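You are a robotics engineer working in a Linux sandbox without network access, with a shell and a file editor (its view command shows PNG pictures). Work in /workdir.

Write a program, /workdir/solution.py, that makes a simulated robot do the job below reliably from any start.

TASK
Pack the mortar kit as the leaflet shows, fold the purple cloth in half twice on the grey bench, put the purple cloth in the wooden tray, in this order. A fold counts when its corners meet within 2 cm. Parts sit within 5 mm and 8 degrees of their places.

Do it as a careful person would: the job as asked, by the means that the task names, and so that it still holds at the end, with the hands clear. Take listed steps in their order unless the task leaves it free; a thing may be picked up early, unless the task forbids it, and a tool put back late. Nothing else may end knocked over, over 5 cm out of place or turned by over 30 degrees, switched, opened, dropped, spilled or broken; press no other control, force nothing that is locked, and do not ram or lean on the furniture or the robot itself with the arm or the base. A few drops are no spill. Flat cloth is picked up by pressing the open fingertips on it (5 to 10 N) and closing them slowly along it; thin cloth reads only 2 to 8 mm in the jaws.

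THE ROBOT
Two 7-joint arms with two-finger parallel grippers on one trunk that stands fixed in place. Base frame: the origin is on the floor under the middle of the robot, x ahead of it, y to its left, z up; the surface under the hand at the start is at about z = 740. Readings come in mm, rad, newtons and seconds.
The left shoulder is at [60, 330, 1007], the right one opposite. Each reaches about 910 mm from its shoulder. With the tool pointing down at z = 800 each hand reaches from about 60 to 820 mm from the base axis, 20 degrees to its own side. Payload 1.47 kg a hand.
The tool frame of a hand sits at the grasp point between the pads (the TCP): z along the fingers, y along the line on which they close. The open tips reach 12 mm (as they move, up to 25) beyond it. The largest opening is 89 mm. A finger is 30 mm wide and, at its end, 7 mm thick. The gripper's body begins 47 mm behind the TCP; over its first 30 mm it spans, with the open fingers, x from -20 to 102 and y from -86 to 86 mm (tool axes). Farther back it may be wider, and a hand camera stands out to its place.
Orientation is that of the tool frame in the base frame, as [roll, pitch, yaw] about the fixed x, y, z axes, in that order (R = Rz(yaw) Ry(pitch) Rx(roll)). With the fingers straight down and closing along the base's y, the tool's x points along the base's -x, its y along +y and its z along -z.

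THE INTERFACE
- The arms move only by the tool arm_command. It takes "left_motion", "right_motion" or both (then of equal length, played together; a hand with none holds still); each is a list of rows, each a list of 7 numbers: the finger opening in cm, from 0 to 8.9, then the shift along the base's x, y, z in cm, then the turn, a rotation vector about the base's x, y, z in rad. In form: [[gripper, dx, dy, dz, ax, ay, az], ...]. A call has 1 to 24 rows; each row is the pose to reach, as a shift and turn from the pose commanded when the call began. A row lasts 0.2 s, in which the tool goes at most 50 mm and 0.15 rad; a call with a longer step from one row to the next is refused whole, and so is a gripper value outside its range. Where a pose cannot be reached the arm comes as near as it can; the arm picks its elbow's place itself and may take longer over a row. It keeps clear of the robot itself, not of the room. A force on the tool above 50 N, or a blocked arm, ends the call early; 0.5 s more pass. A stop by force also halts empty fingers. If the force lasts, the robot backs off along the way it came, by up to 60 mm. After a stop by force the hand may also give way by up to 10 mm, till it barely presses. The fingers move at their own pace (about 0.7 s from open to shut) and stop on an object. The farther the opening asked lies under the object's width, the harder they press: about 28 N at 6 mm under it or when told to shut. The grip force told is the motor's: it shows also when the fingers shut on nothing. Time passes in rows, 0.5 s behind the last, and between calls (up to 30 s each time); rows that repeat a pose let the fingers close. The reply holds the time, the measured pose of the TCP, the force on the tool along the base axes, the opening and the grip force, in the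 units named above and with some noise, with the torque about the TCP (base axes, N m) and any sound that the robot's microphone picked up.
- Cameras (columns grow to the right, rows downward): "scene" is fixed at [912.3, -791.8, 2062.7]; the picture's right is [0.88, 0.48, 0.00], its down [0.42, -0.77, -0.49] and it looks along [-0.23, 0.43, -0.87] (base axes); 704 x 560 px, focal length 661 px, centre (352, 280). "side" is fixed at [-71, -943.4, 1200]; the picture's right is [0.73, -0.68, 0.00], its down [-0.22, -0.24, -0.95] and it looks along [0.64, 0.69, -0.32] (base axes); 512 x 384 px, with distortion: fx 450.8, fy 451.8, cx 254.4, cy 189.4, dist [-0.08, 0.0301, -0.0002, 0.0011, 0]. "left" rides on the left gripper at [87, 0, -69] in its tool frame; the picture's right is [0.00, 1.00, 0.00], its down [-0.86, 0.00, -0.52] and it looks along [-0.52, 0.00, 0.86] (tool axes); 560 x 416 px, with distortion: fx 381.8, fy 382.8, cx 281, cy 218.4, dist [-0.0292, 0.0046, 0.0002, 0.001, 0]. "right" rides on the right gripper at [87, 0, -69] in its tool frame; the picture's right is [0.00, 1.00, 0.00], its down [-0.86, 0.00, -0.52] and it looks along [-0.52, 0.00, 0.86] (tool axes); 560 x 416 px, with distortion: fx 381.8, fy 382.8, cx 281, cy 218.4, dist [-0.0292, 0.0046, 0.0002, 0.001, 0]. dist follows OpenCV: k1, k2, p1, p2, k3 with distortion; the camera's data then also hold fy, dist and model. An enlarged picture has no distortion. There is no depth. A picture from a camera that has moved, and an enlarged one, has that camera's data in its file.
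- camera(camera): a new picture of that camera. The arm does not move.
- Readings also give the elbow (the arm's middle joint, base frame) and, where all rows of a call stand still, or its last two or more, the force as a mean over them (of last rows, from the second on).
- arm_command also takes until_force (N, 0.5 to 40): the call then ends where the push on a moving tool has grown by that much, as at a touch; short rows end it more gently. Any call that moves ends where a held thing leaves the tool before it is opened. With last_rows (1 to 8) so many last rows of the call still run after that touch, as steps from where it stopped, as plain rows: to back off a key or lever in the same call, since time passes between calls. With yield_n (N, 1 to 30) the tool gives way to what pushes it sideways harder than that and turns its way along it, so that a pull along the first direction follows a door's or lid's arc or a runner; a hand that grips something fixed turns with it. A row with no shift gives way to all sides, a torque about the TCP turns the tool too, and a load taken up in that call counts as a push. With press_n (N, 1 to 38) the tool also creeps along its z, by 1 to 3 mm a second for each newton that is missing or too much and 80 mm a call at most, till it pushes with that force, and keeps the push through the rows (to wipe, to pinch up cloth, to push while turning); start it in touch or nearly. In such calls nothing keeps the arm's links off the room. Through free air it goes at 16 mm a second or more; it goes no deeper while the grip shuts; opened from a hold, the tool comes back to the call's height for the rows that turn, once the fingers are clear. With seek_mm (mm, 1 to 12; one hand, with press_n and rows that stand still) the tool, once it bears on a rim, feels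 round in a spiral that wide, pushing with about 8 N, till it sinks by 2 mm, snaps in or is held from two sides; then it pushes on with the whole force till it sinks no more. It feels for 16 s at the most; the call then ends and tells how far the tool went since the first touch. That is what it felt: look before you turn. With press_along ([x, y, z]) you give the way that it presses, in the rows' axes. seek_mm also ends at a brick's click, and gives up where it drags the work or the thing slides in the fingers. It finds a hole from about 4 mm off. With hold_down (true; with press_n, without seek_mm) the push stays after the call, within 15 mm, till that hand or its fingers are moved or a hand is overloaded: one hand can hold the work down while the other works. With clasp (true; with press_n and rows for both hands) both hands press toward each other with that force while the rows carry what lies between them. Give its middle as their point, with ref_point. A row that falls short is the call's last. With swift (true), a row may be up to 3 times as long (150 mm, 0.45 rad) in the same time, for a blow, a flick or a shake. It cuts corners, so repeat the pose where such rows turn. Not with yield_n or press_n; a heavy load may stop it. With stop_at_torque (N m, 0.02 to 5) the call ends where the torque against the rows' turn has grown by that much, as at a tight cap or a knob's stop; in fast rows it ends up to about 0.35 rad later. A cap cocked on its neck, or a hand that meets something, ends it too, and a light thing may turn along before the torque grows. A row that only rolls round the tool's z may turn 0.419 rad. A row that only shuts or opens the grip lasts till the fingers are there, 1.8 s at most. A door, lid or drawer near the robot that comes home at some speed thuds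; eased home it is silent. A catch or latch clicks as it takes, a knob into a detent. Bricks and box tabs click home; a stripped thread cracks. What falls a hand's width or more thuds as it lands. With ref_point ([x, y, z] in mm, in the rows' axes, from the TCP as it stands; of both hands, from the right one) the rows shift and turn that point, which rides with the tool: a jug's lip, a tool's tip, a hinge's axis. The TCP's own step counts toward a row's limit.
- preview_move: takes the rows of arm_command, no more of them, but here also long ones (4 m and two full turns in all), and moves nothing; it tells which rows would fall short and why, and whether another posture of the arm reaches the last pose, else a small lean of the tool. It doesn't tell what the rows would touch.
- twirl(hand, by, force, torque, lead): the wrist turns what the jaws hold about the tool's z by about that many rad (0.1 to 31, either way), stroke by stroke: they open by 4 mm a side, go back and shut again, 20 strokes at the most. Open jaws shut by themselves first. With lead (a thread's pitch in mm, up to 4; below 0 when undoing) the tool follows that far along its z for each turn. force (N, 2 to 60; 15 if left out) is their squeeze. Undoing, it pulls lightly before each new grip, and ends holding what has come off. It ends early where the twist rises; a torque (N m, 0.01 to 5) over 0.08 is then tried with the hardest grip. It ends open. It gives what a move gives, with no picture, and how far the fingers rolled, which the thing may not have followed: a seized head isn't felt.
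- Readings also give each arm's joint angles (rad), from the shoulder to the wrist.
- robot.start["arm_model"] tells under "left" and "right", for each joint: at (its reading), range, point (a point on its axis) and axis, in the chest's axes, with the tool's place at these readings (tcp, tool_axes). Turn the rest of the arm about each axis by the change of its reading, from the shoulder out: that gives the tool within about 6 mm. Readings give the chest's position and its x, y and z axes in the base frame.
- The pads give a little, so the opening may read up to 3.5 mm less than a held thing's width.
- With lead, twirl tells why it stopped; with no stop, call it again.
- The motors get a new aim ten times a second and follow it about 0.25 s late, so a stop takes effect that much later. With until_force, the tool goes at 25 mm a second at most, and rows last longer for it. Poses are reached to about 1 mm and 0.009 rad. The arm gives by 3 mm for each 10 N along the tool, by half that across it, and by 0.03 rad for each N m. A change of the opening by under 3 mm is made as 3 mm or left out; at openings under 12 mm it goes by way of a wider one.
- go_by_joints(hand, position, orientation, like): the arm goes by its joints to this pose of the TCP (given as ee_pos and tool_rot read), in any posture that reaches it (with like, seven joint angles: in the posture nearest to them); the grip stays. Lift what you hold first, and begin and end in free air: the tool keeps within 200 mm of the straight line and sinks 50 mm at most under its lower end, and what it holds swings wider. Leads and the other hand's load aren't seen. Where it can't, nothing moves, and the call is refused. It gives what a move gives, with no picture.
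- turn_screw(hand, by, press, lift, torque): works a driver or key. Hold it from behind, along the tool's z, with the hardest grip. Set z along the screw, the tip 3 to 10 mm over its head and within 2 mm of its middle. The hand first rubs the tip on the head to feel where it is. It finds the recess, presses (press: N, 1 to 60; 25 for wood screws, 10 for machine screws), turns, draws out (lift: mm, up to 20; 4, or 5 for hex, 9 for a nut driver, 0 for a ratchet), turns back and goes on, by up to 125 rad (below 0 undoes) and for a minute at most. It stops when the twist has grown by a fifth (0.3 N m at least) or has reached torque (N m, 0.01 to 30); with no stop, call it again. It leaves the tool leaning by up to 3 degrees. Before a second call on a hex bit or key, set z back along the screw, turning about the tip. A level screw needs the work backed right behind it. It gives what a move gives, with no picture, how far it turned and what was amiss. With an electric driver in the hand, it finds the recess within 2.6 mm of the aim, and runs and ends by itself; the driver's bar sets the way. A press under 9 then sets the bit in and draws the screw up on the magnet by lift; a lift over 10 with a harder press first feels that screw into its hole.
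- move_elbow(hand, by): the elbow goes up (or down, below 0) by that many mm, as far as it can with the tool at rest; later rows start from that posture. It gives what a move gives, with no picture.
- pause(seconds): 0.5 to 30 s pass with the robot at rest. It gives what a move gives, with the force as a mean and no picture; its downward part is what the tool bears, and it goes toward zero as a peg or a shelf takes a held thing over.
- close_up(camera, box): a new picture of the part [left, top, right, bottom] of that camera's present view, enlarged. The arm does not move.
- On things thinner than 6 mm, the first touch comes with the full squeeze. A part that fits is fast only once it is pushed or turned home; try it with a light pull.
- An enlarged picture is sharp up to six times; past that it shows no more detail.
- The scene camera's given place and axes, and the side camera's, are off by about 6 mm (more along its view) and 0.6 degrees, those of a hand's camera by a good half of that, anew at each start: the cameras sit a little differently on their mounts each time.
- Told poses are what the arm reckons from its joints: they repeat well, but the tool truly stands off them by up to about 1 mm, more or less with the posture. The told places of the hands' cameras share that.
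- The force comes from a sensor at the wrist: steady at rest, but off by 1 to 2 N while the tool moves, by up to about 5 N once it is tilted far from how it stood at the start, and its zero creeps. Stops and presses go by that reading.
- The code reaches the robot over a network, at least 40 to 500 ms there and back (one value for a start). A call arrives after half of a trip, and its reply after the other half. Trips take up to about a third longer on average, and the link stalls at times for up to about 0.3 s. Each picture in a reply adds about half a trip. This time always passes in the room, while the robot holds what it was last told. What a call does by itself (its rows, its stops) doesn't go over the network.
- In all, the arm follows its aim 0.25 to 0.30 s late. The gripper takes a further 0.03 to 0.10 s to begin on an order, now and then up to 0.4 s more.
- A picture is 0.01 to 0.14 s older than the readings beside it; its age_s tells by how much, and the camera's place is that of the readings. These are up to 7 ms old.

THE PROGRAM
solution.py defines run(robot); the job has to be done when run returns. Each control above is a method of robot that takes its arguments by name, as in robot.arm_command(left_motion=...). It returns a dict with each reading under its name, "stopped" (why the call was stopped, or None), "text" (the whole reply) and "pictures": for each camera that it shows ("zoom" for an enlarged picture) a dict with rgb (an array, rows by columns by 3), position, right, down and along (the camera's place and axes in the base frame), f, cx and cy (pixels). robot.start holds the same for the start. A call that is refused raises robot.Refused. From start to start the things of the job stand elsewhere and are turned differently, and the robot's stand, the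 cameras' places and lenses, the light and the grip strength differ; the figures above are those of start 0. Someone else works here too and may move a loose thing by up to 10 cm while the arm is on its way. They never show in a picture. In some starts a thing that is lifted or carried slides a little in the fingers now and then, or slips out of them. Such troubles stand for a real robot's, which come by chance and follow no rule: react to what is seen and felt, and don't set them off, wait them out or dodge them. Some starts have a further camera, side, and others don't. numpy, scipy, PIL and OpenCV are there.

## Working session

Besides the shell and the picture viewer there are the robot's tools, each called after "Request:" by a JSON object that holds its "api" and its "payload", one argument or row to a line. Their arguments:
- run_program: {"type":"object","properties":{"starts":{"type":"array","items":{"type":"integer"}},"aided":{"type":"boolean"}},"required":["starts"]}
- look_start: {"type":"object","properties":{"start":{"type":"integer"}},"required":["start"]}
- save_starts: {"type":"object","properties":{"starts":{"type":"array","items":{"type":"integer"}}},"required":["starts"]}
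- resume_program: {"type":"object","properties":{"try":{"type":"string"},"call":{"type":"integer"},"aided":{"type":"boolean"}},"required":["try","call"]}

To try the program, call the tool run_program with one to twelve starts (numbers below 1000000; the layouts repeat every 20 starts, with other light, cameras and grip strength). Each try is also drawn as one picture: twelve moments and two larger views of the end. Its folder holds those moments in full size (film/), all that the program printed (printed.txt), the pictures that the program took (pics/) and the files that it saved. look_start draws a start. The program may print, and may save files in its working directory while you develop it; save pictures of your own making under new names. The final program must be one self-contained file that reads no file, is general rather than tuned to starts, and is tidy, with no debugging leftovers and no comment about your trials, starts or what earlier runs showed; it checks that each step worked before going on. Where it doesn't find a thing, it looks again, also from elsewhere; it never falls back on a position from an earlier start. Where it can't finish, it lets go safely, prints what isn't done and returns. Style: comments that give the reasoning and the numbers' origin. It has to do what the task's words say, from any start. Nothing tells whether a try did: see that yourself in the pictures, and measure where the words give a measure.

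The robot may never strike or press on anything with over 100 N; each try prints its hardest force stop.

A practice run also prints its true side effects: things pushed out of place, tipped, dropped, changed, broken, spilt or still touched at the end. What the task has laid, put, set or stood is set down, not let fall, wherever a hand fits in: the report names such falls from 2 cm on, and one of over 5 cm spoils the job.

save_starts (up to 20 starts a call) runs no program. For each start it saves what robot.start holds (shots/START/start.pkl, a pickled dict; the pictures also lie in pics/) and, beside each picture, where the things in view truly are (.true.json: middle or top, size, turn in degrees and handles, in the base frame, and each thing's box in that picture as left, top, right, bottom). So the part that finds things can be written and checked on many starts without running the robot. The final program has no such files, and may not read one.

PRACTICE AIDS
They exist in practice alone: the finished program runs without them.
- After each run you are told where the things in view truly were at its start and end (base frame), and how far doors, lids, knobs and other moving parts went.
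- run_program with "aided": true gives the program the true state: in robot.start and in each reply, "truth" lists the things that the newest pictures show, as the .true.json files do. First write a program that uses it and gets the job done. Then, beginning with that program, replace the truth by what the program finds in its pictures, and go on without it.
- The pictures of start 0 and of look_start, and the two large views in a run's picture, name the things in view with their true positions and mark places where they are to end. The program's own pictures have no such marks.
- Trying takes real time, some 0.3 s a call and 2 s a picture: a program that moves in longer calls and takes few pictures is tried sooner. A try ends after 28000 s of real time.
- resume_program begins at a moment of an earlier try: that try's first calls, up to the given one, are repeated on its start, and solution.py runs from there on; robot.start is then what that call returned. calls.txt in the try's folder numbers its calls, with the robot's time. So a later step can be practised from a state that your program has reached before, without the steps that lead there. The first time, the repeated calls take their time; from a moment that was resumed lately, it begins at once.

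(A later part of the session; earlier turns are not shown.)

```bash
cd /workdir && cat src/d_calib.py src/e_shapes.py src/f_things.py
```

```text
# ---------------------------------------------------------------------------- calibration
# A hand camera sits some 3.5 mm and 0.35 degrees off its told place, more than the parts'
# clearance.  The bench's grain must look the same from every pose, which gives the error.

def bench_colour(views):
    """The commonest greyish colour in views of the bench, scaled to leave green as it is."""
    charts = [view.chart(Grid((300, -600), (750, 560), 5.0), BENCH) for view in views]
    tints = np.column_stack(tint(np.concatenate([rgb[seen] for rgb, seen in charts])))
    counts, *edges = np.histogram2d(*tints.T, bins=40, range=[[-0.4, 0.4]] * 2)
    peak = np.unravel_index(blur(counts, 1).argmax(), counts.shape)
    near = np.linalg.norm(tints - [edges[0][peak[0]], edges[1][peak[1]]], axis=1) < 0.08
    red, blue = np.median(tints[near], axis=0)
    return np.exp([red, 0, blue])


def grain_matches(views, search):
    """Pixels that show the same spot of the bench: (view, pixel, view, pixel, weight) tuples."""
    grid, half = Grid((200, -700), (900, 700), 1.25), 14
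    charts = []
    for view in views:
        rgb, seen = view.chart(grid, BENCH)
        # Only the bench is both grey and flat; parts, cloth and board stand above it.
        smooth = blur(rgb, 2) + 5
        grey = (smooth.max(2) < 1.25 * smooth.min(2)) & (smooth.min(2) > 25)
        light = np.log(rgb.mean(2) + 10)
        window = np.ones((2 * half + 1,) * 2, np.uint8)
        charts.append((blur(light, 1) - blur(light, 6),
                       cv2.erode((seen & grey).astype(np.uint8), window, borderValue=0) > 0))
    matches, wide = [], half + search
    for i, (first, good_first) in enumerate(charts):
        for j, (second, good_second) in enumerate(charts[:i]):
            both = np.zeros(grid.shape, bool)
            both[wide:-wide:half, wide:-wide:half] = (good_first & good_second)[wide:-wide:half, wide:-wide:half]
            found = []
            for r, c in np.argwhere(both):
                fit = cv2.matchTemplate(second[r - wide:r + wide + 1, c - wide:c + wide + 1],
                                        first[r - half:r + half + 1, c - half:c + half + 1], cv2.TM_CCOEFF_NORMED)
                u, v = np.unravel_index(fit.argmax(), fit.shape)
                if fit[u, v] < 0.75 or not (0 < u < 2 * search and 0 < v < 2 * search):
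                    continue
                # A parabola through the peak gives its place and how sharp it is each way.
                s = fit[u - 1:u + 2, v - 1:v + 2].astype(float)
                cross = (s[0, 2] + s[2, 0] - s[0, 0] - s[2, 2]) / 4
                curve = np.array([[2 * s[1, 1] - s[0, 1] - s[2, 1], cross], [cross, 2 * s[1, 1] - s[1, 0] - s[1, 2]]])
                if np.linalg.eigvalsh(curve)[0] > 0.004:
                    peak = np.linalg.solve(curve, [(s[2, 1] - s[0, 1]) / 2, (s[1, 2] - s[1, 0]) / 2])
                    found.append(((r, c), (r + u - search, c + v - search) + peak,
                                  np.linalg.cholesky(curve / np.trace(curve))))
            if len(found) >= 5:
                here, there, weight = map(np.array, zip(*found))
                matches.append((views[i], views[i].project(grid.place(here, BENCH)),
                                views[j], views[j].project(grid.place(there, BENCH)), weight))
    return matches


def calibrate(camera, views):
    """Learn a camera's colour cast and mounting error from views at different turns of the wrist."""
    spread = np.array([3.5] * 3 + [0.006] * 3)

    def misfit(mount):
        for view in views:
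            view.remount(mount * spread)
        gaps = [np.einsum("ni,nij->nj", (a.lift(p, BENCH) - b.lift(q, BENCH))[:, :2], weight)
                for a, p, b, q, weight in matches]
        return np.r_[np.concatenate(gaps).ravel(), 0.15 * mount]

    camera.white = camera.white * bench_colour(views)
    for search, scale in ((10, 1.5), (3, 0.3)):
        for view in views:
            view.correct(camera)
        matches = grain_matches(views, search)
        if sum(len(match[1]) for match in matches) >= 40:
            camera.mount = spread * optimize.least_squares(
                misfit, camera.mount / spread, loss="cauchy", f_scale=scale).x
    for view in views:
        view.correct(camera)


# ---------------------------------------------------------------------------- shapes
# Things are located by laying their known outlines over a picture's edges.  The sizes were
# measured in calibrated pictures.  A shape's origin is the middle of its underside.

def ring(radius, z, at=(0.0, 0.0)):
    turns = np.linspace(0, 2 * np.pi, 49)
    return np.c_[at[0] + radius * np.cos(turns), at[1] + radius * np.sin(turns), np.full(49, z)]


def drum(radius, low, high):
    return np.r_[ring(radius, low), ring(radius, high)]


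def contour(profile, z, at=(0.0, 0.0)):
    """The closed outline of something symmetric about its length, from (x, half width) pairs."""
    side = np.array(profile, float)
    loop = np.r_[side, side[::-1] * [1, -1], side[:1]] + at
    return np.c_[loop, np.full(len(loop), z)]


def block(profile, low, high):
    return np.r_[contour(profile, low), contour(profile, high)]


def octagonal(profile):
    """A stretch of the pestle, from (x, half width across the flats) pairs."""
    turns = np.radians(22.5 + 45 * np.arange(8))
    return np.array([(x, 1.082 * r * np.cos(t), 11 + 1.082 * r * np.sin(t)) for x, r in profile for t in turns])


def dotted(line, spacing):
    """Evenly spaced points on a line, and its direction at each."""
    way = np.r_[0, np.cumsum(np.linalg.norm(np.diff(line, axis=0), axis=1) + 1e-6)]
    stops = np.arange(spacing / 2, way[-1], spacing)
    leg = np.searchsorted(way, stops) - 1
    along = (line[leg + 1] - line[leg]) / (way[leg + 1] - way[leg])[:, None]
    return line[leg] + along * (stops - way[leg])[:, None], along


class Shape:
    """A rigid thing's looks.

    plan: level outlines, the outermost first, by which it is spotted from afar.
    solids: convex pieces, which show their common silhouette.
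    lines: edges that show from anywhere above.
    colour(redness, blueness): whether a pixel may belong to it.
    period: the turn after which it looks the same; 0 for a round thing.
    end_colours: the colours that the two ends of a long thing must have, the lower x first.
    """

    def __init__(self, plan, solids, lines, colour, period, end_colours=()):
        self.plan, self.solids, self.lines, self.colour, self.period = plan, solids, lines, colour, period
        self.height = np.concatenate(solids + lines)[:, 2].max()
        self.radius = np.linalg.norm(plan[0][:, :2], axis=1).max()
        cells = Grid(plan[0].min(0), plan[0].max(0), 4.0).points(plan[0][0, 2]).reshape(-1, 3)
        border = plan[0][:, :2].astype(np.float32)
        self.inside = cells[[cv2.pointPolygonTest(border, (x, y), True) > 2 for x, y, _ in cells]]
        self.patches = [(self.inside, colour)] + [(self.inside[side * self.inside[:, 0] > 34], end_colour)
                                                  for side, end_colour in zip((-1, 1), end_colours) if end_colour]

    def outline(self, view, place, turn, spacing=2.0):
        """Points on the visible edges, and the edges' directions, in the shape's own axes."""
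        strokes, hulls = [dotted(line, spacing) for line in self.lines], []
        for solid in self.solids:
            pixels = view.project(place + turn.apply(solid)).astype(np.float32)
            order = cv2.convexHull(pixels, returnPoints=False)[:, 0]
            hulls.append((pixels[order], solid[np.r_[order, order[0]]]))
        for own, (_, border) in enumerate(hulls):
            points, along = dotted(border, spacing)
            keep = np.ones(len(points), bool)
            for other, _ in hulls[:own] + hulls[own + 1:]:
                keep &= np.array([cv2.pointPolygonTest(other, (u, v), True)
                                  for u, v in view.project(place + turn.apply(points))]) < -0.5
            strokes.append((points[keep], along[keep]))
        return tuple(np.concatenate(column) for column in zip(*strokes))

    def colour_share(self, views, place, turn):
        """How much of the worst patch has the right colour, as far as the views show it."""
        shares = []
        for points, colour in self.patches:
            marks = []
            for view in views:
                pixels = view.project(place + turn.apply(points)).astype(np.float32)[None]
                shown = cv2.remap(view.free, pixels, None, cv2.INTER_NEAREST, borderValue=0) > 0
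                marks += list(colour(*tint(cv2.remap(view.rgb, pixels, None, cv2.INTER_LINEAR)[shown])))
            if len(marks) >= 5:
                shares.append(np.mean(marks))
        return float(min(shares, default=0.0))


def spot(shape, views, grid, base, count=3):
    """The likeliest places and turns of a shape that stands at height base, by template matching."""
    maps, cover = np.zeros(grid.shape + (3,), np.float32), np.zeros(grid.shape + (1,), np.float32)
    for view in views:
        rgb, seen = view.chart(grid, base + shape.plan[0][0, 2])
        seen = ndimage.binary_erosion(seen, iterations=2)[..., None]
        xx, xy, yy = np.moveaxis(edge_tensor(rgb, 1), -1, 0)
        size = np.hypot(xx - yy, 2 * xy) + 1e-9
        worth = saturate(np.sqrt(size)) / size
        # An edge's normal is held as the cosine and sine of twice its angle, so its sign is of no account.
        maps += seen * np.dstack([(xx - yy) * worth, 2 * xy * worth, shape.colour(*tint(rgb))])
        cover += seen
    maps = cv2.split(maps / np.maximum(cover, 1))
    half = int(shape.radius / grid.step) + 2
    points, along = (np.concatenate(column) for column in zip(*[dotted(line, 1.0) for line in shape.plan]))

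    def correlate(image, where, weights):
        kernel = np.zeros((2 * half + 1,) * 2, np.float32)
        np.add.at(kernel, tuple(np.round(where[:, :2].T / grid.step).astype(int) + half), weights / len(where))
        return cv2.filter2D(image, -1, kernel, borderType=cv2.BORDER_CONSTANT)

    best, best_yaw = np.zeros(grid.shape), np.zeros(grid.shape)
    # From one turn to the next the shape's far end moves by three cells.
    for yaw in np.arange(0, max(shape.period, 1), np.degrees(3 * grid.step / shape.radius)):
        where, angle = spin(yaw).apply(points), 2 * (np.arctan2(along[:, 1], along[:, 0]) + np.radians(yaw))
        edges = correlate(maps[0], where, -np.cos(angle)) + correlate(maps[1], where, -np.sin(angle))
        score = edges * correlate(maps[2], spin(yaw).apply(shape.inside), 1.0)
        best_yaw[score > best] = yaw
        best = np.maximum(best, score)
    peaks = np.argwhere((best == ndimage.maximum_filter(best, 9)) & (best > 0.05))
    peaks = sorted(map(tuple, peaks), key=lambda cell: -best[cell])[:count]
    return [(grid.place(cell, base), best_yaw[cell]) for cell in peaks]


def edge_support(view, points, directions, sigma):
    """How clearly (0 to 1) an edge runs through each point; NaN where the view cannot tell."""
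    pixels = view.project(points)
    along = view.project(points + 0.5 * directions) - pixels
    along /= np.linalg.norm(along, axis=-1, keepdims=True) + 1e-9
    tensor = cv2.remap(view.edges(sigma), pixels.reshape(-1, points.shape[-2], 2).astype(np.float32), None,
                       cv2.INTER_LINEAR, borderValue=(np.nan,) * 3).reshape(pixels.shape[:-1] + (3,))
    yy, xy, xx = np.moveaxis(tensor, -1, 0)
    u, v = along[..., 0], along[..., 1]
    across = np.sqrt(np.maximum(xx * v * v - 2 * xy * u * v + yy * u * u, 0))
    lengthwise = np.sqrt(np.maximum(xx * u * u + 2 * xy * u * v + yy * v * v, 0))
    return saturate(np.maximum(across - lengthwise, 0))


def fit(shape, views, posed, ranges, least=0.25):
    """Search the pose that puts a shape's outline on the edges in the views.

    posed(q) gives the shape's place and turn for the unknowns q, which are searched from
    -range to +range; a unit of each should move the outline by about 1 mm.
    Returns the unknowns and the outline's mean support, 0 if less than the `least` share of it shows.
    """
    ranges = np.array(ranges, float)

    def outlines(q, spacing):
        found = [(view, *shape.outline(view, *posed(q), spacing)) for view in views]
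        return [entry for entry in found if len(entry[1])]

    def support(trials, edges, width):
        poses = [posed(q) for q in trials]
        places = np.array([place for place, _ in poses])[:, None]
        turns = np.array([turn.as_matrix().T for _, turn in poses])
        marks = [np.full((len(trials), 1), np.nan)]
        for view, points, directions in edges:
            scale = view.focal[0] / np.linalg.norm(places[0] - view.place)
            sigma = max(1, int(round(width * scale)))
            marks.append(edge_support(view, places + points @ turns, directions @ turns, sigma))
        return np.concatenate(marks, axis=1)

    def score(trials, edges, width):
        # What cannot be seen counts as middling; of equal poses the one nearest the guess wins.
        return np.nan_to_num(support(trials, edges, width), nan=0.25).mean(1) - 1e-4 * np.abs(trials).sum(1)

    # A grid of at most about 1500 poses on blurred edges, then a climb on sharper and sharper ones.
    step = max(1.5, (np.prod(2 * ranges + 1) / 1500) ** (1 / len(ranges)))
    axes = [np.linspace(-r, r, 2 * int(np.ceil(r / step)) + 1) for r in ranges]
    trials = np.stack(np.meshgrid(*axes), -1).reshape(-1, len(ranges))
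    q = trials[score(trials, outlines(0 * ranges, 4.0), step / 2).argmax()]
    moves = np.stack(np.meshgrid(*[[0, -1, 1]] * len(ranges)), -1).reshape(-1, len(ranges)) * (ranges > 0)
    while step > 0.15:
        step /= 2
        edges = outlines(q, 2.0)
        for _ in range(4):
            best = score(q + moves * step, edges, step / 2).argmax()
            q = q + moves[best] * step
            if best == 0:
                break
    marks = support([q], edges, 0)[0]
    seen = np.isfinite(marks)
    return q, float(marks[seen].mean()) if seen.sum() > min(80, least * len(marks) / len(views)) else 0.0


# ---------------------------------------------------------------------------- the things
# Long parts lie along their own x, with the handle toward +x.  The board's x runs toward the
# pockets' handle ends and its y from the scoop's pocket toward the pestle's.  Colours are
# redness and blueness against the grey bench, with wide margins round the measured ones.

def brass(red, blue):       # measured (0.23, -0.9); paler in a highlight, duller in deep shade
    return (blue < -0.3) & (red > -0.05) & (red < -0.55 * blue)


def orange(red, blue):      # the cover (0.27, -0.45)
    return (red > 0.17) & (red < 0.42) & (blue < -0.2) & (blue > -0.65)


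def pale_wood(red, blue):   # the scoop (0.15, -0.3) and the tray (0.18, -0.31)
    return (red > 0.05) & (red < 0.27) & (blue < -0.14) & (blue > -0.58)


def steel(red, blue):       # the sieve (0, -0.09)
    return (np.abs(red) < 0.09) & (blue < 0.15) & (blue > -0.3)


def blue_paint(red, blue):  # the end of the brush's handle (-0.39, 0.44)
    return (red < -0.06) & (blue > 0.12)


def brush_colour(red, blue):    # with pale wood, a yellowish ferrule and bristles
    return ((red > -0.08) & (red < 0.2) & (blue < -0.06) & (blue > -0.65)) | blue_paint(red, blue)


def board_colour(red, blue):    # brown (0.3, -0.31) with green floors (-0.21, -0.15)
    return ((red > 0.2) & (blue < -0.12) & (blue > -0.52)) | ((red < -0.12) & (blue < 0))


BOARD_TOP = 28.0
PESTLE_HEAD = np.array([(20, 7.3), (36.5, 11), (48, 11), (52.3, 8.7), (55, 2)])
BRUSH_TOP = [(-11, 21), (-3.5, 21), (9.5, 9), (53.5, 9)]
BRUSH_PAINT_EDGE = np.array([(31.5, -9, 13.5), (31.5, 9, 13.5)])
SCOOP_HOLLOW = contour([(-48, 12), (-13, 12), (-6, 8), (-4.5, 0)], 17)[:-1]
BOARD_LINES = [
    contour([(-106.3, 88), (106.3, 88)], BOARD_TOP),
    ring(30.7, BOARD_TOP, (-66.6, 49.6)),
    contour([(-57.1, 13.2), (57.1, 13.2)], BOARD_TOP, (37.5, 52.6)),
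    contour([(-57.3, 22.3), (9.2, 22.3), (9.2, 10.7), (57.3, 10.7)], BOARD_TOP, (8.0, -9.3)),
    contour([(-51.7, 16.7), (1.7, 16.7), (1.7, 8.7), (51.7, 8.7)], BOARD_TOP, (17.5, -62.3))]
TRAY_RIM = [(-130, 104), (-127, 110), (-121, 112.5), (121, 112.5), (127, 110), (130, 104)]
SHAPES = {
    "board": Shape(BOARD_LINES, [], BOARD_LINES, board_colour, 360),
    "tray": Shape([contour(TRAY_RIM, 28)], [block(TRAY_RIM, 0, 28)], [], pale_wood, 180),
    "mortar": Shape([ring(28, 45), ring(23, 45)], [drum(28, 1, 45)], [ring(28, 45), ring(23.3, 45)], brass, 0),
    "sieve": Shape([ring(28, 28), ring(18.5, 28)], [drum(28, 13, 28)],
                   [ring(28, 28), ring(19.3, 28), ring(18, 26.5)], steel, 0),
    "cover": Shape([ring(28, 12)], [drum(28, 7, 12.5)], [ring(7, 29)], orange, 0),
    "pestle": Shape([contour(np.r_[PESTLE_HEAD[::-1] * [-1, 1], PESTLE_HEAD], 11)],
                    [octagonal(PESTLE_HEAD), octagonal(PESTLE_HEAD * [-1, 1]), octagonal([(-21, 7.3), (21, 7.3)])],
                    [], brass, 180),
    "brush": Shape([contour([(-53.5, 14.5), (-11, 15), *BRUSH_TOP], 11)],
                   [block([(9, 9), (53.5, 9)], 1, 13), block(BRUSH_TOP[:3], 0, 14),
                    block([(-53.5, 14.5), (-10, 15)], 2, 12)], [contour(BRUSH_TOP, 14), BRUSH_PAINT_EDGE],
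                   brush_colour, 360, (None, blue_paint)),
    "scoop": Shape([contour([(-49, 15), (0, 15), (0, 7), (50, 7)], 12)],
                   [block([(-49, 15), (0, 15)], 2, 16), block([(-1, 7), (50, 7)], 2, 13)],
                   [SCOOP_HOLLOW], pale_wood, 360, (pale_wood, pale_wood)),
}


class Thing:
    """Where a thing stands, and how well that fits the pictures."""

    def __init__(self, name, place, yaw, score=1.0):
        self.name, self.shape, self.place, self.yaw, self.score = name, SHAPES[name], place, yaw, score

    def world(self, points):
        return self.place + spin(self.yaw).apply(points)

    def own(self, points):
        return spin(-self.yaw).apply(points - self.place)

    def covers(self, point, margin=0.0):
        border = self.shape.plan[0][:, :2].astype(np.float32)
        return cv2.pointPolygonTest(border, tuple(self.own(point)[:2]), True) > -margin

    def top_points(self):
        """Points all over its footprint, at the height of its top."""
        points = np.r_[self.shape.inside, dotted(self.shape.plan[0], 4.0)[0]]
        points[:, 2] = self.shape.height
        return self.world(points)

    def refitted(self, views, reach, rise=0.0):
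        """The best pose in the views within reach of this one; rise frees the height as well."""
        degrees = np.degrees(1 / self.shape.radius)

        def posed(q):
            return self.place + q[:3], spin(self.yaw + q[3] * degrees)

        q, score = fit(self.shape, views, posed, [reach, reach, rise, reach if self.shape.period else 0])
        share = self.shape.colour_share(views, *posed(q))
        return Thing(self.name, self.place + q[:3], self.yaw + q[3] * degrees, score * min(1.0, share / 0.6))


def candidates(name, views, low, high, base=BENCH):
    """Fitted poses of a thing between two corners, the best first."""
    shape = SHAPES[name]
    grid = Grid(np.array(low[:2]) - shape.radius, np.array(high[:2]) + shape.radius, 2.0 if shape.radius < 80 else 3.0)
    found = [Thing(name, place, yaw).refitted(views, 4.0) for place, yaw in spot(shape, views, grid, base)]
    return sorted(found, key=lambda thing: -thing.score)



class Outline:
    """A level rectangle with the axes ahead and left, and the sides depth and length along them."""

    def __init__(self, centre, yaw, depth, length):
        self.centre, self.yaw, self.depth, self.length = centre, yaw, depth, length
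        self.ahead, self.left = heading(yaw), heading(yaw + 90)


class Cloth(Outline):
    """The cloth as seen from above, however it is folded.

    corners: near right, far right, far left and near left.
    fill: how well it agrees with the corners' quadrangle, 0.95 with its wavy hems.
    whole: whether the views showed all four corners and a little round them.
    """

    def __init__(self, grid, mask, seen, z, yaw):
        self.points = grid.place(np.argwhere(mask), z)
        yaw = wrap(cv2.minAreaRect(self.points[:, :2].astype(np.float32))[2], yaw, 90)
        diagonals = np.array([heading(yaw + turn) for turn in (-135, -45, 45, 135)])
        self.corners = c = self.points[(self.points @ diagonals.T).argmax(0)]
        across, along = (c[1] + c[2] - c[0] - c[3]) / 2, (c[2] + c[3] - c[0] - c[1]) / 2
        super().__init__(c.mean(0), azimuth(along) - 90, np.cross(across, unit(along))[2], np.linalg.norm(along))
        inside = cv2.fillConvexPoly(np.zeros(grid.shape, np.uint8), grid.cell(c)[:, ::-1].astype(np.int32), 1) > 0
        self.fill = (mask & inside).sum() / ((mask | inside) & seen).sum()
        around = grid.cell(c[:, None] + 8 * diagonals).reshape(-1, 2).T
        self.whole = bool(ndimage.map_coordinates(seen, around, order=0).all())

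    def edge(self, through, out):
        """Where the outline crosses the line through a point in the direction out, a finger wide."""
        offsets = self.points - through
        lane = np.abs(offsets @ np.cross(UP, out)) < 15
        return through + out * np.percentile(offsets[lane] @ out, 99.8)


def find_cloth(views, z=BENCH + 1, yaw=0.0):
    """The cloth in the views, or None.  All its colours are bluer than bench and wood by 0.3 or more."""
    grid = Grid((200, -720), (950, 520), 1.0)
    votes, cover = np.zeros(grid.shape + (2,)), np.zeros(grid.shape + (1,))
    for view in views:
        rgb, seen = view.chart(grid, z)
        votes += np.dstack(tint(rgb)) * seen[..., None]
        cover += seen[..., None]
    red, blue = np.moveaxis(votes / np.maximum(cover, 1), -1, 0)
    labels, count = ndimage.label(ndimage.binary_opening(blue > 0.16))
    # The brush's handle is blue too, but only the cloth has a palm's size of purple.
    purple = np.bincount(labels[red > 0.35], minlength=count + 1)
    mask = ndimage.binary_fill_holes((purple > 1500)[labels] & (labels > 0))
    return Cloth(grid, mask, cover[..., 0] > 0, z, yaw) if mask.any() else None
```

```bash
cd /workdir && cat src/g_scene.py src/h_kit.py
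```

```text
# ---------------------------------------------------------------------------- the scene

TRAVEL = BENCH + 115    # fingertips at this height pass over the full stack, which is 93 high
GOOD_FIT = 0.38         # the right thing in the right place scores 0.45 to 0.7

# Places of the left hand (x, y, yaw) from which it sees its side of the bench; the right hand
# mirrors them.  Opposite yaws serve the calibration.  The second round looks from elsewhere.
SURVEYS = [[(500, 330, -90), (480, 60, -90), (560, 150, 0), (480, 0, 90), (480, 380, 90)],
           [(560, 450, 20), (400, 330, -120), (640, 250, -30), (400, 120, 120), (560, -80, 0), (430, -120, 60)]]
SURVEY_HEIGHT = BENCH + 290     # above the leaflet, which is 266 high


def mirrored(hand, x, y, z):
    return np.array([x, y if hand == "left" else -y, z], float)


def hand_boxes(opening):
    """Boxes round the fingers and the gripper: back, front, half width, underside, from the tips."""
    return [(-15, 15, opening / 2 + 8, 0), (-15, 15, opening / 2 + 20, 14), (-56, 102, 86, 68)]


def box_gaps(tip, yaw, boxes, points):
    """For each box and point: their level distance, and the point's height over the underside."""
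    x, y, z = spin(-yaw).apply(points - tip).T
    back, front, half, underside = np.array(boxes, float).T[:, :, None]
    return np.maximum(np.maximum(back - x, x - front), np.abs(y) - half), z - underside


class Scene:
    """The things on the bench as last seen."""

    def __init__(self, arms):
        self.arms = arms
        self.things = {}
        self.cloth = None
        self.front = None       # the bench reaches at least this near to the robot

    def park(self, hand):
        """Put a hand out of the other's way, in a good posture."""
        self.rise(hand, SURVEY_HEIGHT - 90)
        self.arms.settle(hand, mirrored(hand, 400, 480, SURVEY_HEIGHT - 40), 0.0)

    def rise(self, hand, height=TRAVEL):
        tip = self.arms.tip(hand)
        if tip[2] < height - 2:
            self.arms.move(hand, to=at_height(tip, height), step=30.0)

    def travel(self, hand, goal):
        """Go to a pose by way of the travelling height."""
        start = self.arms.now(hand)
        over = [np.r_[p[:2], max(p[2], TRAVEL), p[3:]] for p in (start, goal)]
        why = self.arms.through([{hand: p} for p in over + [goal]])
        if why:
            self.rise(hand)
        return why is None

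    def survey(self, hand, attempt=0):
        self.rise(hand, SURVEY_HEIGHT)
        views = []
        for x, y, yaw in SURVEYS[attempt % 2]:
            self.arms.move(hand, to=mirrored(hand, x, y, SURVEY_HEIGHT),
                           yaw=yaw if hand == "left" else -yaw, lean=(0, 0), opening=89)
            views.append(self.arms.look(hand))
        return views

    def find(self, name, views, around=None, reach=140.0):
        """Look for a thing in the views, everywhere or round a place.  Returns whether it was found."""
        low, high = ((220, -640), (780, 640)) if around is None else (around[:2] - reach, around[:2] + reach)
        others = [thing for other, thing in self.things.items() if other != name]
        found = [thing for thing in candidates(name, views, low, high)
                 if not any(other.covers(thing.place, 4.0) for other in others)]
        board = self.things.get("board")
        if board and name in PARTS and (around is None or board.covers(around, reach)):
            # A part may also lie on the board, in its place or, after a slip, anywhere.
            for base in {BOARD_TOP, PARTS[name].seat[2]}:
                for thing in candidates(name, views, board.place - 115, board.place + 115, BENCH + base)[:2]:
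                    if board.covers(thing.place) and thing.score > 0.2:
                        found.append(thing.refitted(views, 4.0, rise=6.0) if len(views) > 1 else thing)
        best = max(found, key=lambda thing: thing.score, default=None)
        if best is None or best.score < GOOD_FIT:
            return False
        self.things[name] = best
        return True

    def search(self, name, hand):
        """Find a thing that is not where it was expected, from both rounds of places if need be."""
        for attempt in range(3):
            if self.find(name, self.survey(hand, attempt)):
                return
        raise GiveUp(f"the {name} cannot be found")

    def first_look(self):
        """Calibrate both cameras and find the tray, the board and the parts."""
        views = {}
        for hand in ("left", "right"):
            self.arms.settle(hand, mirrored(hand, 500, 330, SURVEY_HEIGHT), -90.0 if hand == "left" else 90.0)
        for hand in ("right", "left"):
            views[hand] = self.survey(hand)
            calibrate(self.arms.camera[hand], views[hand])
            if hand == "right":
                self.park(hand)
        self.find("tray", views["right"])
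        self.cloth = find_cloth(views["left"] + views["right"])
        # Each find rules its place out for the next, so the least mistakable things come first.
        for name in ("board", "mortar", "cover", "sieve", "pestle", "brush", "scoop"):
            if not self.find(name, views["left"]):
                self.search(name, "left")
        self.front = self.obstacles()[:, 0].min()

    def obstacles(self, *but):
        return np.concatenate([thing.top_points() for name, thing in self.things.items() if name not in but])


# ---------------------------------------------------------------------------- packing the kit

Part = namedtuple("Part", "width grip seat rim")
# In the leaflet's order.  width: across the jaws.  grip: the fingertips' place on the part (x, z),
# near its balance and just above where its seat's rim will be.  seat: its place on the board.
# rim: the height of the edge that it has to pass on its way in.
PARTS = {
    "mortar": Part(56, (0, 27), (-66.6, 49.6, 12), BOARD_TOP),
    "sieve": Part(56, (0, 16), (-66.6, 49.6, 43), 57),
    "cover": Part(18, (0, 15), (-66.6, 49.6, 64), 71),
    "pestle": Part(15, (0, 6.5), (37.5, 52.6, 19), BOARD_TOP),
    "brush": Part(19, (25, 6), (8.3, -9.3, 23), BOARD_TOP),
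    "scoop": Part(30, (-15, 6), (17.7, -62.3, 23), BOARD_TOP),
}
JAW_ROOM = 16.0     # the jaws open this much wider than the part
SQUEEZE = 10.0      # ordering this much less than its width gives the full 28 N


def overlap(name):
    """How far down the fingers reach on a part: it can sag by so much and still be held."""
    return SHAPES[name].height - PARTS[name].grip[1]


class Packer:
    """Packs the kit with the left hand, on whose side it lies."""

    hand = "left"

    def __init__(self, scene):
        self.scene, self.arms, self.things = scene, scene.arms, scene.things
        self.packed = []

    def pack_all(self):
        self.measure_board()
        for name in PARTS:
            self.pack(name)

    def pack(self, name):
        """Move a part until it is seen in its place; it may be moved away or slip on the way."""
        for _ in range(10):
            part = self.hover_over(name)
            if self.seated(part):
                self.packed.append(name)
                return
            if self.pick(part):
                self.place(part)
        raise GiveUp(f"the {name} will not go into its place")

    def seat(self, name):
        board = self.things["board"]
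        return Thing(name, board.world(PARTS[name].seat), board.yaw)

    def seated(self, part):
        """Well inside the task's 5 mm and 8 degrees; a part left on a rim stands 5 or more too high."""
        seat, period = self.seat(part.name), part.shape.period
        off = part.place - seat.place
        return (np.hypot(off[0], off[1]) < 3.8 and abs(off[2]) < 2.2
                and (not period or abs(wrap(part.yaw - seat.yaw, 0, period)) < 5))

    def move_board(self, board):
        """Take a new pose of the board; what is packed goes with it."""
        self.things["board"] = board
        self.things.update({name: self.seat(name) for name in self.packed})

    def measure_board(self):
        """Fit the board from close by and from opposite sides.

        The mean of the two fits is its place.  Half their difference is what the camera is still
        off by at this range, as that error turns with the hand.
        """
        for _ in range(3):
            board, views = self.things["board"], []
            for yaw in wrap(board.yaw, -90, 180) + np.array([0.0, 180.0]):
                self.scene.travel(self.hand, pose(at_height(board.place + 15 * heading(yaw), TRAVEL), yaw, 89))
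                views.append(self.arms.look(self.hand))
                self.hide_packed(views[-1])
            first, second = (board.refitted([view], 6.0) for view in views)
            error = (first.place - second.place) / 2
            if min(first.score, second.score) > GOOD_FIT and np.linalg.norm(error) < 4:
                self.arms.camera[self.hand].mount[:3] -= views[0].told_axes.T @ error
                return self.move_board(Thing("board", first.place - error, (first.yaw + second.yaw) / 2))
            self.scene.search("board", self.hand)
            self.move_board(self.things["board"])
        raise GiveUp("the board cannot be measured")

    def hide_packed(self, view):
        view.hide([self.things[name].world(solid) for name in self.packed for solid in SHAPES[name].solids])

    def grasp(self, part):
        """The hand's pose for gripping a part, turned so that it keeps clear of the neighbours."""
        spec = PARTS[part.name]
        tip = part.world([spec.grip[0], 0, spec.grip[1] - tip_short(spec.width)])
        ahead, opening = bearing(self.hand, tip), spec.width + JAW_ROOM
        if part.shape.period == 0:
            # The camera's side is best turned away from the leaflet and the wall.
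            choices = [(yaw, abs(yaw + 90) / 100) for yaw in np.arange(-135.0, 91.0, 15.0)]
        elif part.shape.period == 180:
            choices = [(yaw, abs(yaw - ahead) / 100) for yaw in wrap(part.yaw + np.array([0, 180]), ahead)]
        else:
            # The camera sees more of a held brush or scoop from its working end.
            choices = [(wrap(part.yaw + 180, ahead), 0), (wrap(part.yaw, ahead), 1)]
        points = self.scene.obstacles(part.name)

        def merit(choice):
            gap, over = box_gaps(tip, choice[0], hand_boxes(opening), points)
            return np.min(gap[over > -2], initial=10.0) - choice[1]

        yaw = max((choice for choice in choices if abs(choice[0] - ahead) < WRIST_RANGE), key=merit)[0]
        return pose(tip, yaw, opening)

    def hover_over(self, name):
        """Bring the hand over a part, turned as for the grip, and measure the part from there."""
        for _ in range(6):
            guess = self.things[name]
            grasp = self.grasp(guess)
            yaws = [grasp[3]]
            if guess.place[2] > BENCH + 4:
                # Its height is unknown, which takes a second line of sight.
                yaws.insert(0, grasp[3] - 80 * np.sign(grasp[3] - bearing(self.hand, grasp)))
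            views = []
            for yaw in yaws:
                above = guess.place + UP * (guess.shape.height + 55) - 8 * heading(yaw)
                self.scene.travel(self.hand, pose(in_reach(self.hand, above), yaw, 89))
                views.append(self.arms.look(self.hand))
            if not self.scene.find(name, views, guess.place):
                self.look_wider(name)
                continue
            part = self.things[name]
            if np.linalg.norm(part.place - guess.place) < 12 and (len(views) > 1 or part.place[2] == BENCH):
                return part
        raise GiveUp(f"the {name} cannot be measured")

    def look_wider(self, name):
        """Look for a part from higher up and from two sides, and failing that all over the bench."""
        place, views = self.things[name].place, []
        for yaw in (-70.0, 30.0):
            above = in_reach(self.hand, at_height(place + 60 * heading(yaw), BENCH + 200))
            self.scene.travel(self.hand, pose(above, yaw, 89))
            views.append(self.arms.look(self.hand))
        if not self.scene.find(name, views, place, 200.0):
            self.scene.search(name, self.hand)

    def holds(self, name):
        return abs(self.arms.width(self.hand) - PARTS[name].width) < 4

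    def let_go(self, name):
        self.arms.move(self.hand, opening=PARTS[name].width + JAW_ROOM - 4, rows=3)
        self.arms.move(self.hand, by=UP * 35, step=15.0)

    def pick(self, part):
        """Grip a part.  Returns whether it is in the jaws as planned."""
        arms, hand, grasp = self.arms, self.hand, self.grasp(part)
        top = part.place[2] + part.shape.height
        arms.through([{hand: np.r_[grasp[:2], height, grasp[3:]]} for height in (top + 40, top + 6)], step=30.0)
        # The last stretch stops at a touch, in case the part has been moved under a finger.
        arms.go({hand: grasp}, step=5.0, until_force=8.0)
        if np.linalg.norm(arms.tip(hand) - grasp[:3]) > 4:
            arms.move(hand, by=UP * 35)
            return False
        arms.go({hand: grasp})
        arms.move(hand, opening=PARTS[part.name].width - SQUEEZE, rows=5)
        if not self.holds(part.name):
            self.let_go(part.name)
        return self.holds(part.name)

    def carry_rows(self, part, offset, goal):
        """Rows that take a held part to a pose as low as the things on the way allow.

        The straight way competes with ways round, as it is safer to pass the stack than to cross it.
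        offset: the part's origin in the hand's level axes.
        """
        start, points = self.arms.now(self.hand), self.scene.obstacles(part.name)
        length, half = part.shape.plan[0][:, :2].max(0)
        boxes = hand_boxes(PARTS[part.name].width) + [(offset[0] - length, offset[0] + length, half, offset[2])]
        lowest = BENCH + 14 - offset[2]
        best = None
        for side in range(0, 360, 45):
            turned = np.r_[in_reach(self.hand, goal[:3] + 110 * heading(side)), goal[3:]]
            rows = np.array(between(start, turned, 20.0) + between(turned, goal, 20.0))
            for row in rows:
                gap, over = box_gaps(row[:3], row[3], boxes, points)
                row[2] = max(lowest, row[2] + np.max(over[gap < 10], initial=-np.inf) + overlap(part.name) + 2)
            # Rise ahead of an obstacle and sink after it, by at most 15 a row.
            steps = np.abs(np.subtract.outer(np.arange(len(rows)), np.arange(len(rows))))
            rows[:, 2] = (rows[:, 2] - 15 * np.maximum(steps - 1, 0)).max(axis=1)
            cost = (np.square(rows[:, 2] - lowest + 30) * np.linalg.norm(np.diff(
                np.r_[[start], rows][:, :2], axis=0), axis=1)).sum()
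            if best is None or cost < best[0]:
                best = cost, rows
        rows = list(best[1])
        return between(start, np.r_[start[:2], rows[0][2], start[3:]], 15.0) + rows + between(rows[-1], goal)

    def in_hand(self, part, offset, twist, view):
        """The held part's place and turn, or None.  It may have slid along or down the jaws, or pitched."""
        yaw, sag = self.arms.now(self.hand)[3], overlap(part.name) / 2
        along, across = heading(yaw), heading(yaw + 90)

        def posed(q):
            pitch = Rot.from_rotvec(across * q[3] / 50)
            shift = q[0] * along + q[1] * across + q[2] * UP
            return view.tip + shift + pitch.apply(spin(yaw).apply(offset)), pitch * spin(yaw + twist)

        # One view tells a slide from the pose of the grip only roughly, so it has to fit clearly better.
        unmoved = fit(part.shape, [view], posed, [1, 1.5, 0, 0], 0.08)[1]
        q, score = fit(part.shape, [view], lambda q: posed(q - [0, 0, sag, 0]), [9, 1.5, sag + 1, 6], 0.08)
        self.dbg = unmoved, score, q
        if score > max(unmoved + 0.07, GOOD_FIT):
            return posed(q * [1, 0, 1, 1] - [0, 0, sag, 0])
        return posed(np.zeros(4)) if unmoved > 0.3 else None

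    def carry(self, part, offset, twist, place, yaw):
        """Bring the held part over a place.  If it slips out, find it again and return False."""
        arms, hand, name = self.arms, self.hand, part.name
        above = place + UP * (overlap(name) + 2) - spin(yaw).apply(offset)
        for _ in range(2):
            why = arms.play({hand: self.carry_rows(part, offset, pose(above, yaw, arms.opening[hand]))})
            if not self.holds(name):
                self.things[name] = Thing(name, at_height(arms.tip(hand), BENCH), arms.now(hand)[3] + twist)
                self.scene.rise(hand)
                self.look_wider(name)
                return False
            if not why:
                return True
        raise GiveUp(f"the way of the {name} is blocked")

    def place(self, part):
        """Carry the gripped part to its seat and set it down; leaves a guess of where it ends."""
        arms, hand, name, seat = self.arms, self.hand, part.name, self.seat(part.name)
        first_yaw = arms.now(hand)[3]
        offset = spin(-first_yaw).apply(part.place - arms.tip(hand)) * [1, 0, 1]    # the jaws centre it
        twist = 180 * round((part.yaw - first_yaw) / 180)
        yaw = wrap(seat.yaw - twist, bearing(hand, seat.place), part.shape.period) if part.shape.period else -90.0
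        if not self.carry(part, offset, twist, at_height(seat.place, BENCH + PARTS[name].rim), yaw):
            return
        view = arms.look(hand)
        held = self.in_hand(part, offset, twist, view)
        if held:
            place, turn = held
            view.hide([place + turn.apply(np.concatenate(part.shape.solids))])
            self.hide_packed(view)
            board = self.things["board"].refitted([view], 3.0)
            if board.score > GOOD_FIT:
                self.move_board(board)
                return self.set_down(name, place + turn.apply(UP * 4) - view.tip)
        # The part or the board is not as it should be: put the part back and measure both anew.
        if self.carry(part, offset, twist, part.place, first_yaw):
            arms.touch(hand, overlap(name) + 6)
            self.let_go(name)
        self.measure_board()

    def set_down(self, name, offset):
        """Lower the held part by touch, feeling round for the way in if it meets the rim."""
        arms, hand, spec, seat = self.arms, self.hand, PARTS[name], self.seat(name)
        yaw = arms.now(hand)[3]
        home = seat.place + UP * 4 - offset
        on_rim = home[2] + spec.rim - spec.seat[2]
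        # The clearance is 1.7 or more each way, so steps of 1.8 cannot miss it.
        for along, across in ((0, 0), (1.8, 0), (-1.8, 0), (0, 1.5), (0, -1.5), (3.6, 0), (-3.6, 0), (0, 0)):
            aim = home + along * heading(yaw) + across * heading(yaw + 90)
            arms.move(hand, to=at_height(aim, max(on_rim + 5, arms.tip(hand)[2])))
            arms.go({hand: arms.target(hand, to=aim - UP * 4)}, step=2.0, until_force=3.0)
            if arms.tip(hand)[2] < on_rim - 2.5 or not self.holds(name):
                break
            arms.move(hand, by=UP * 5)
        self.let_go(name)
        self.things[name] = seat
```

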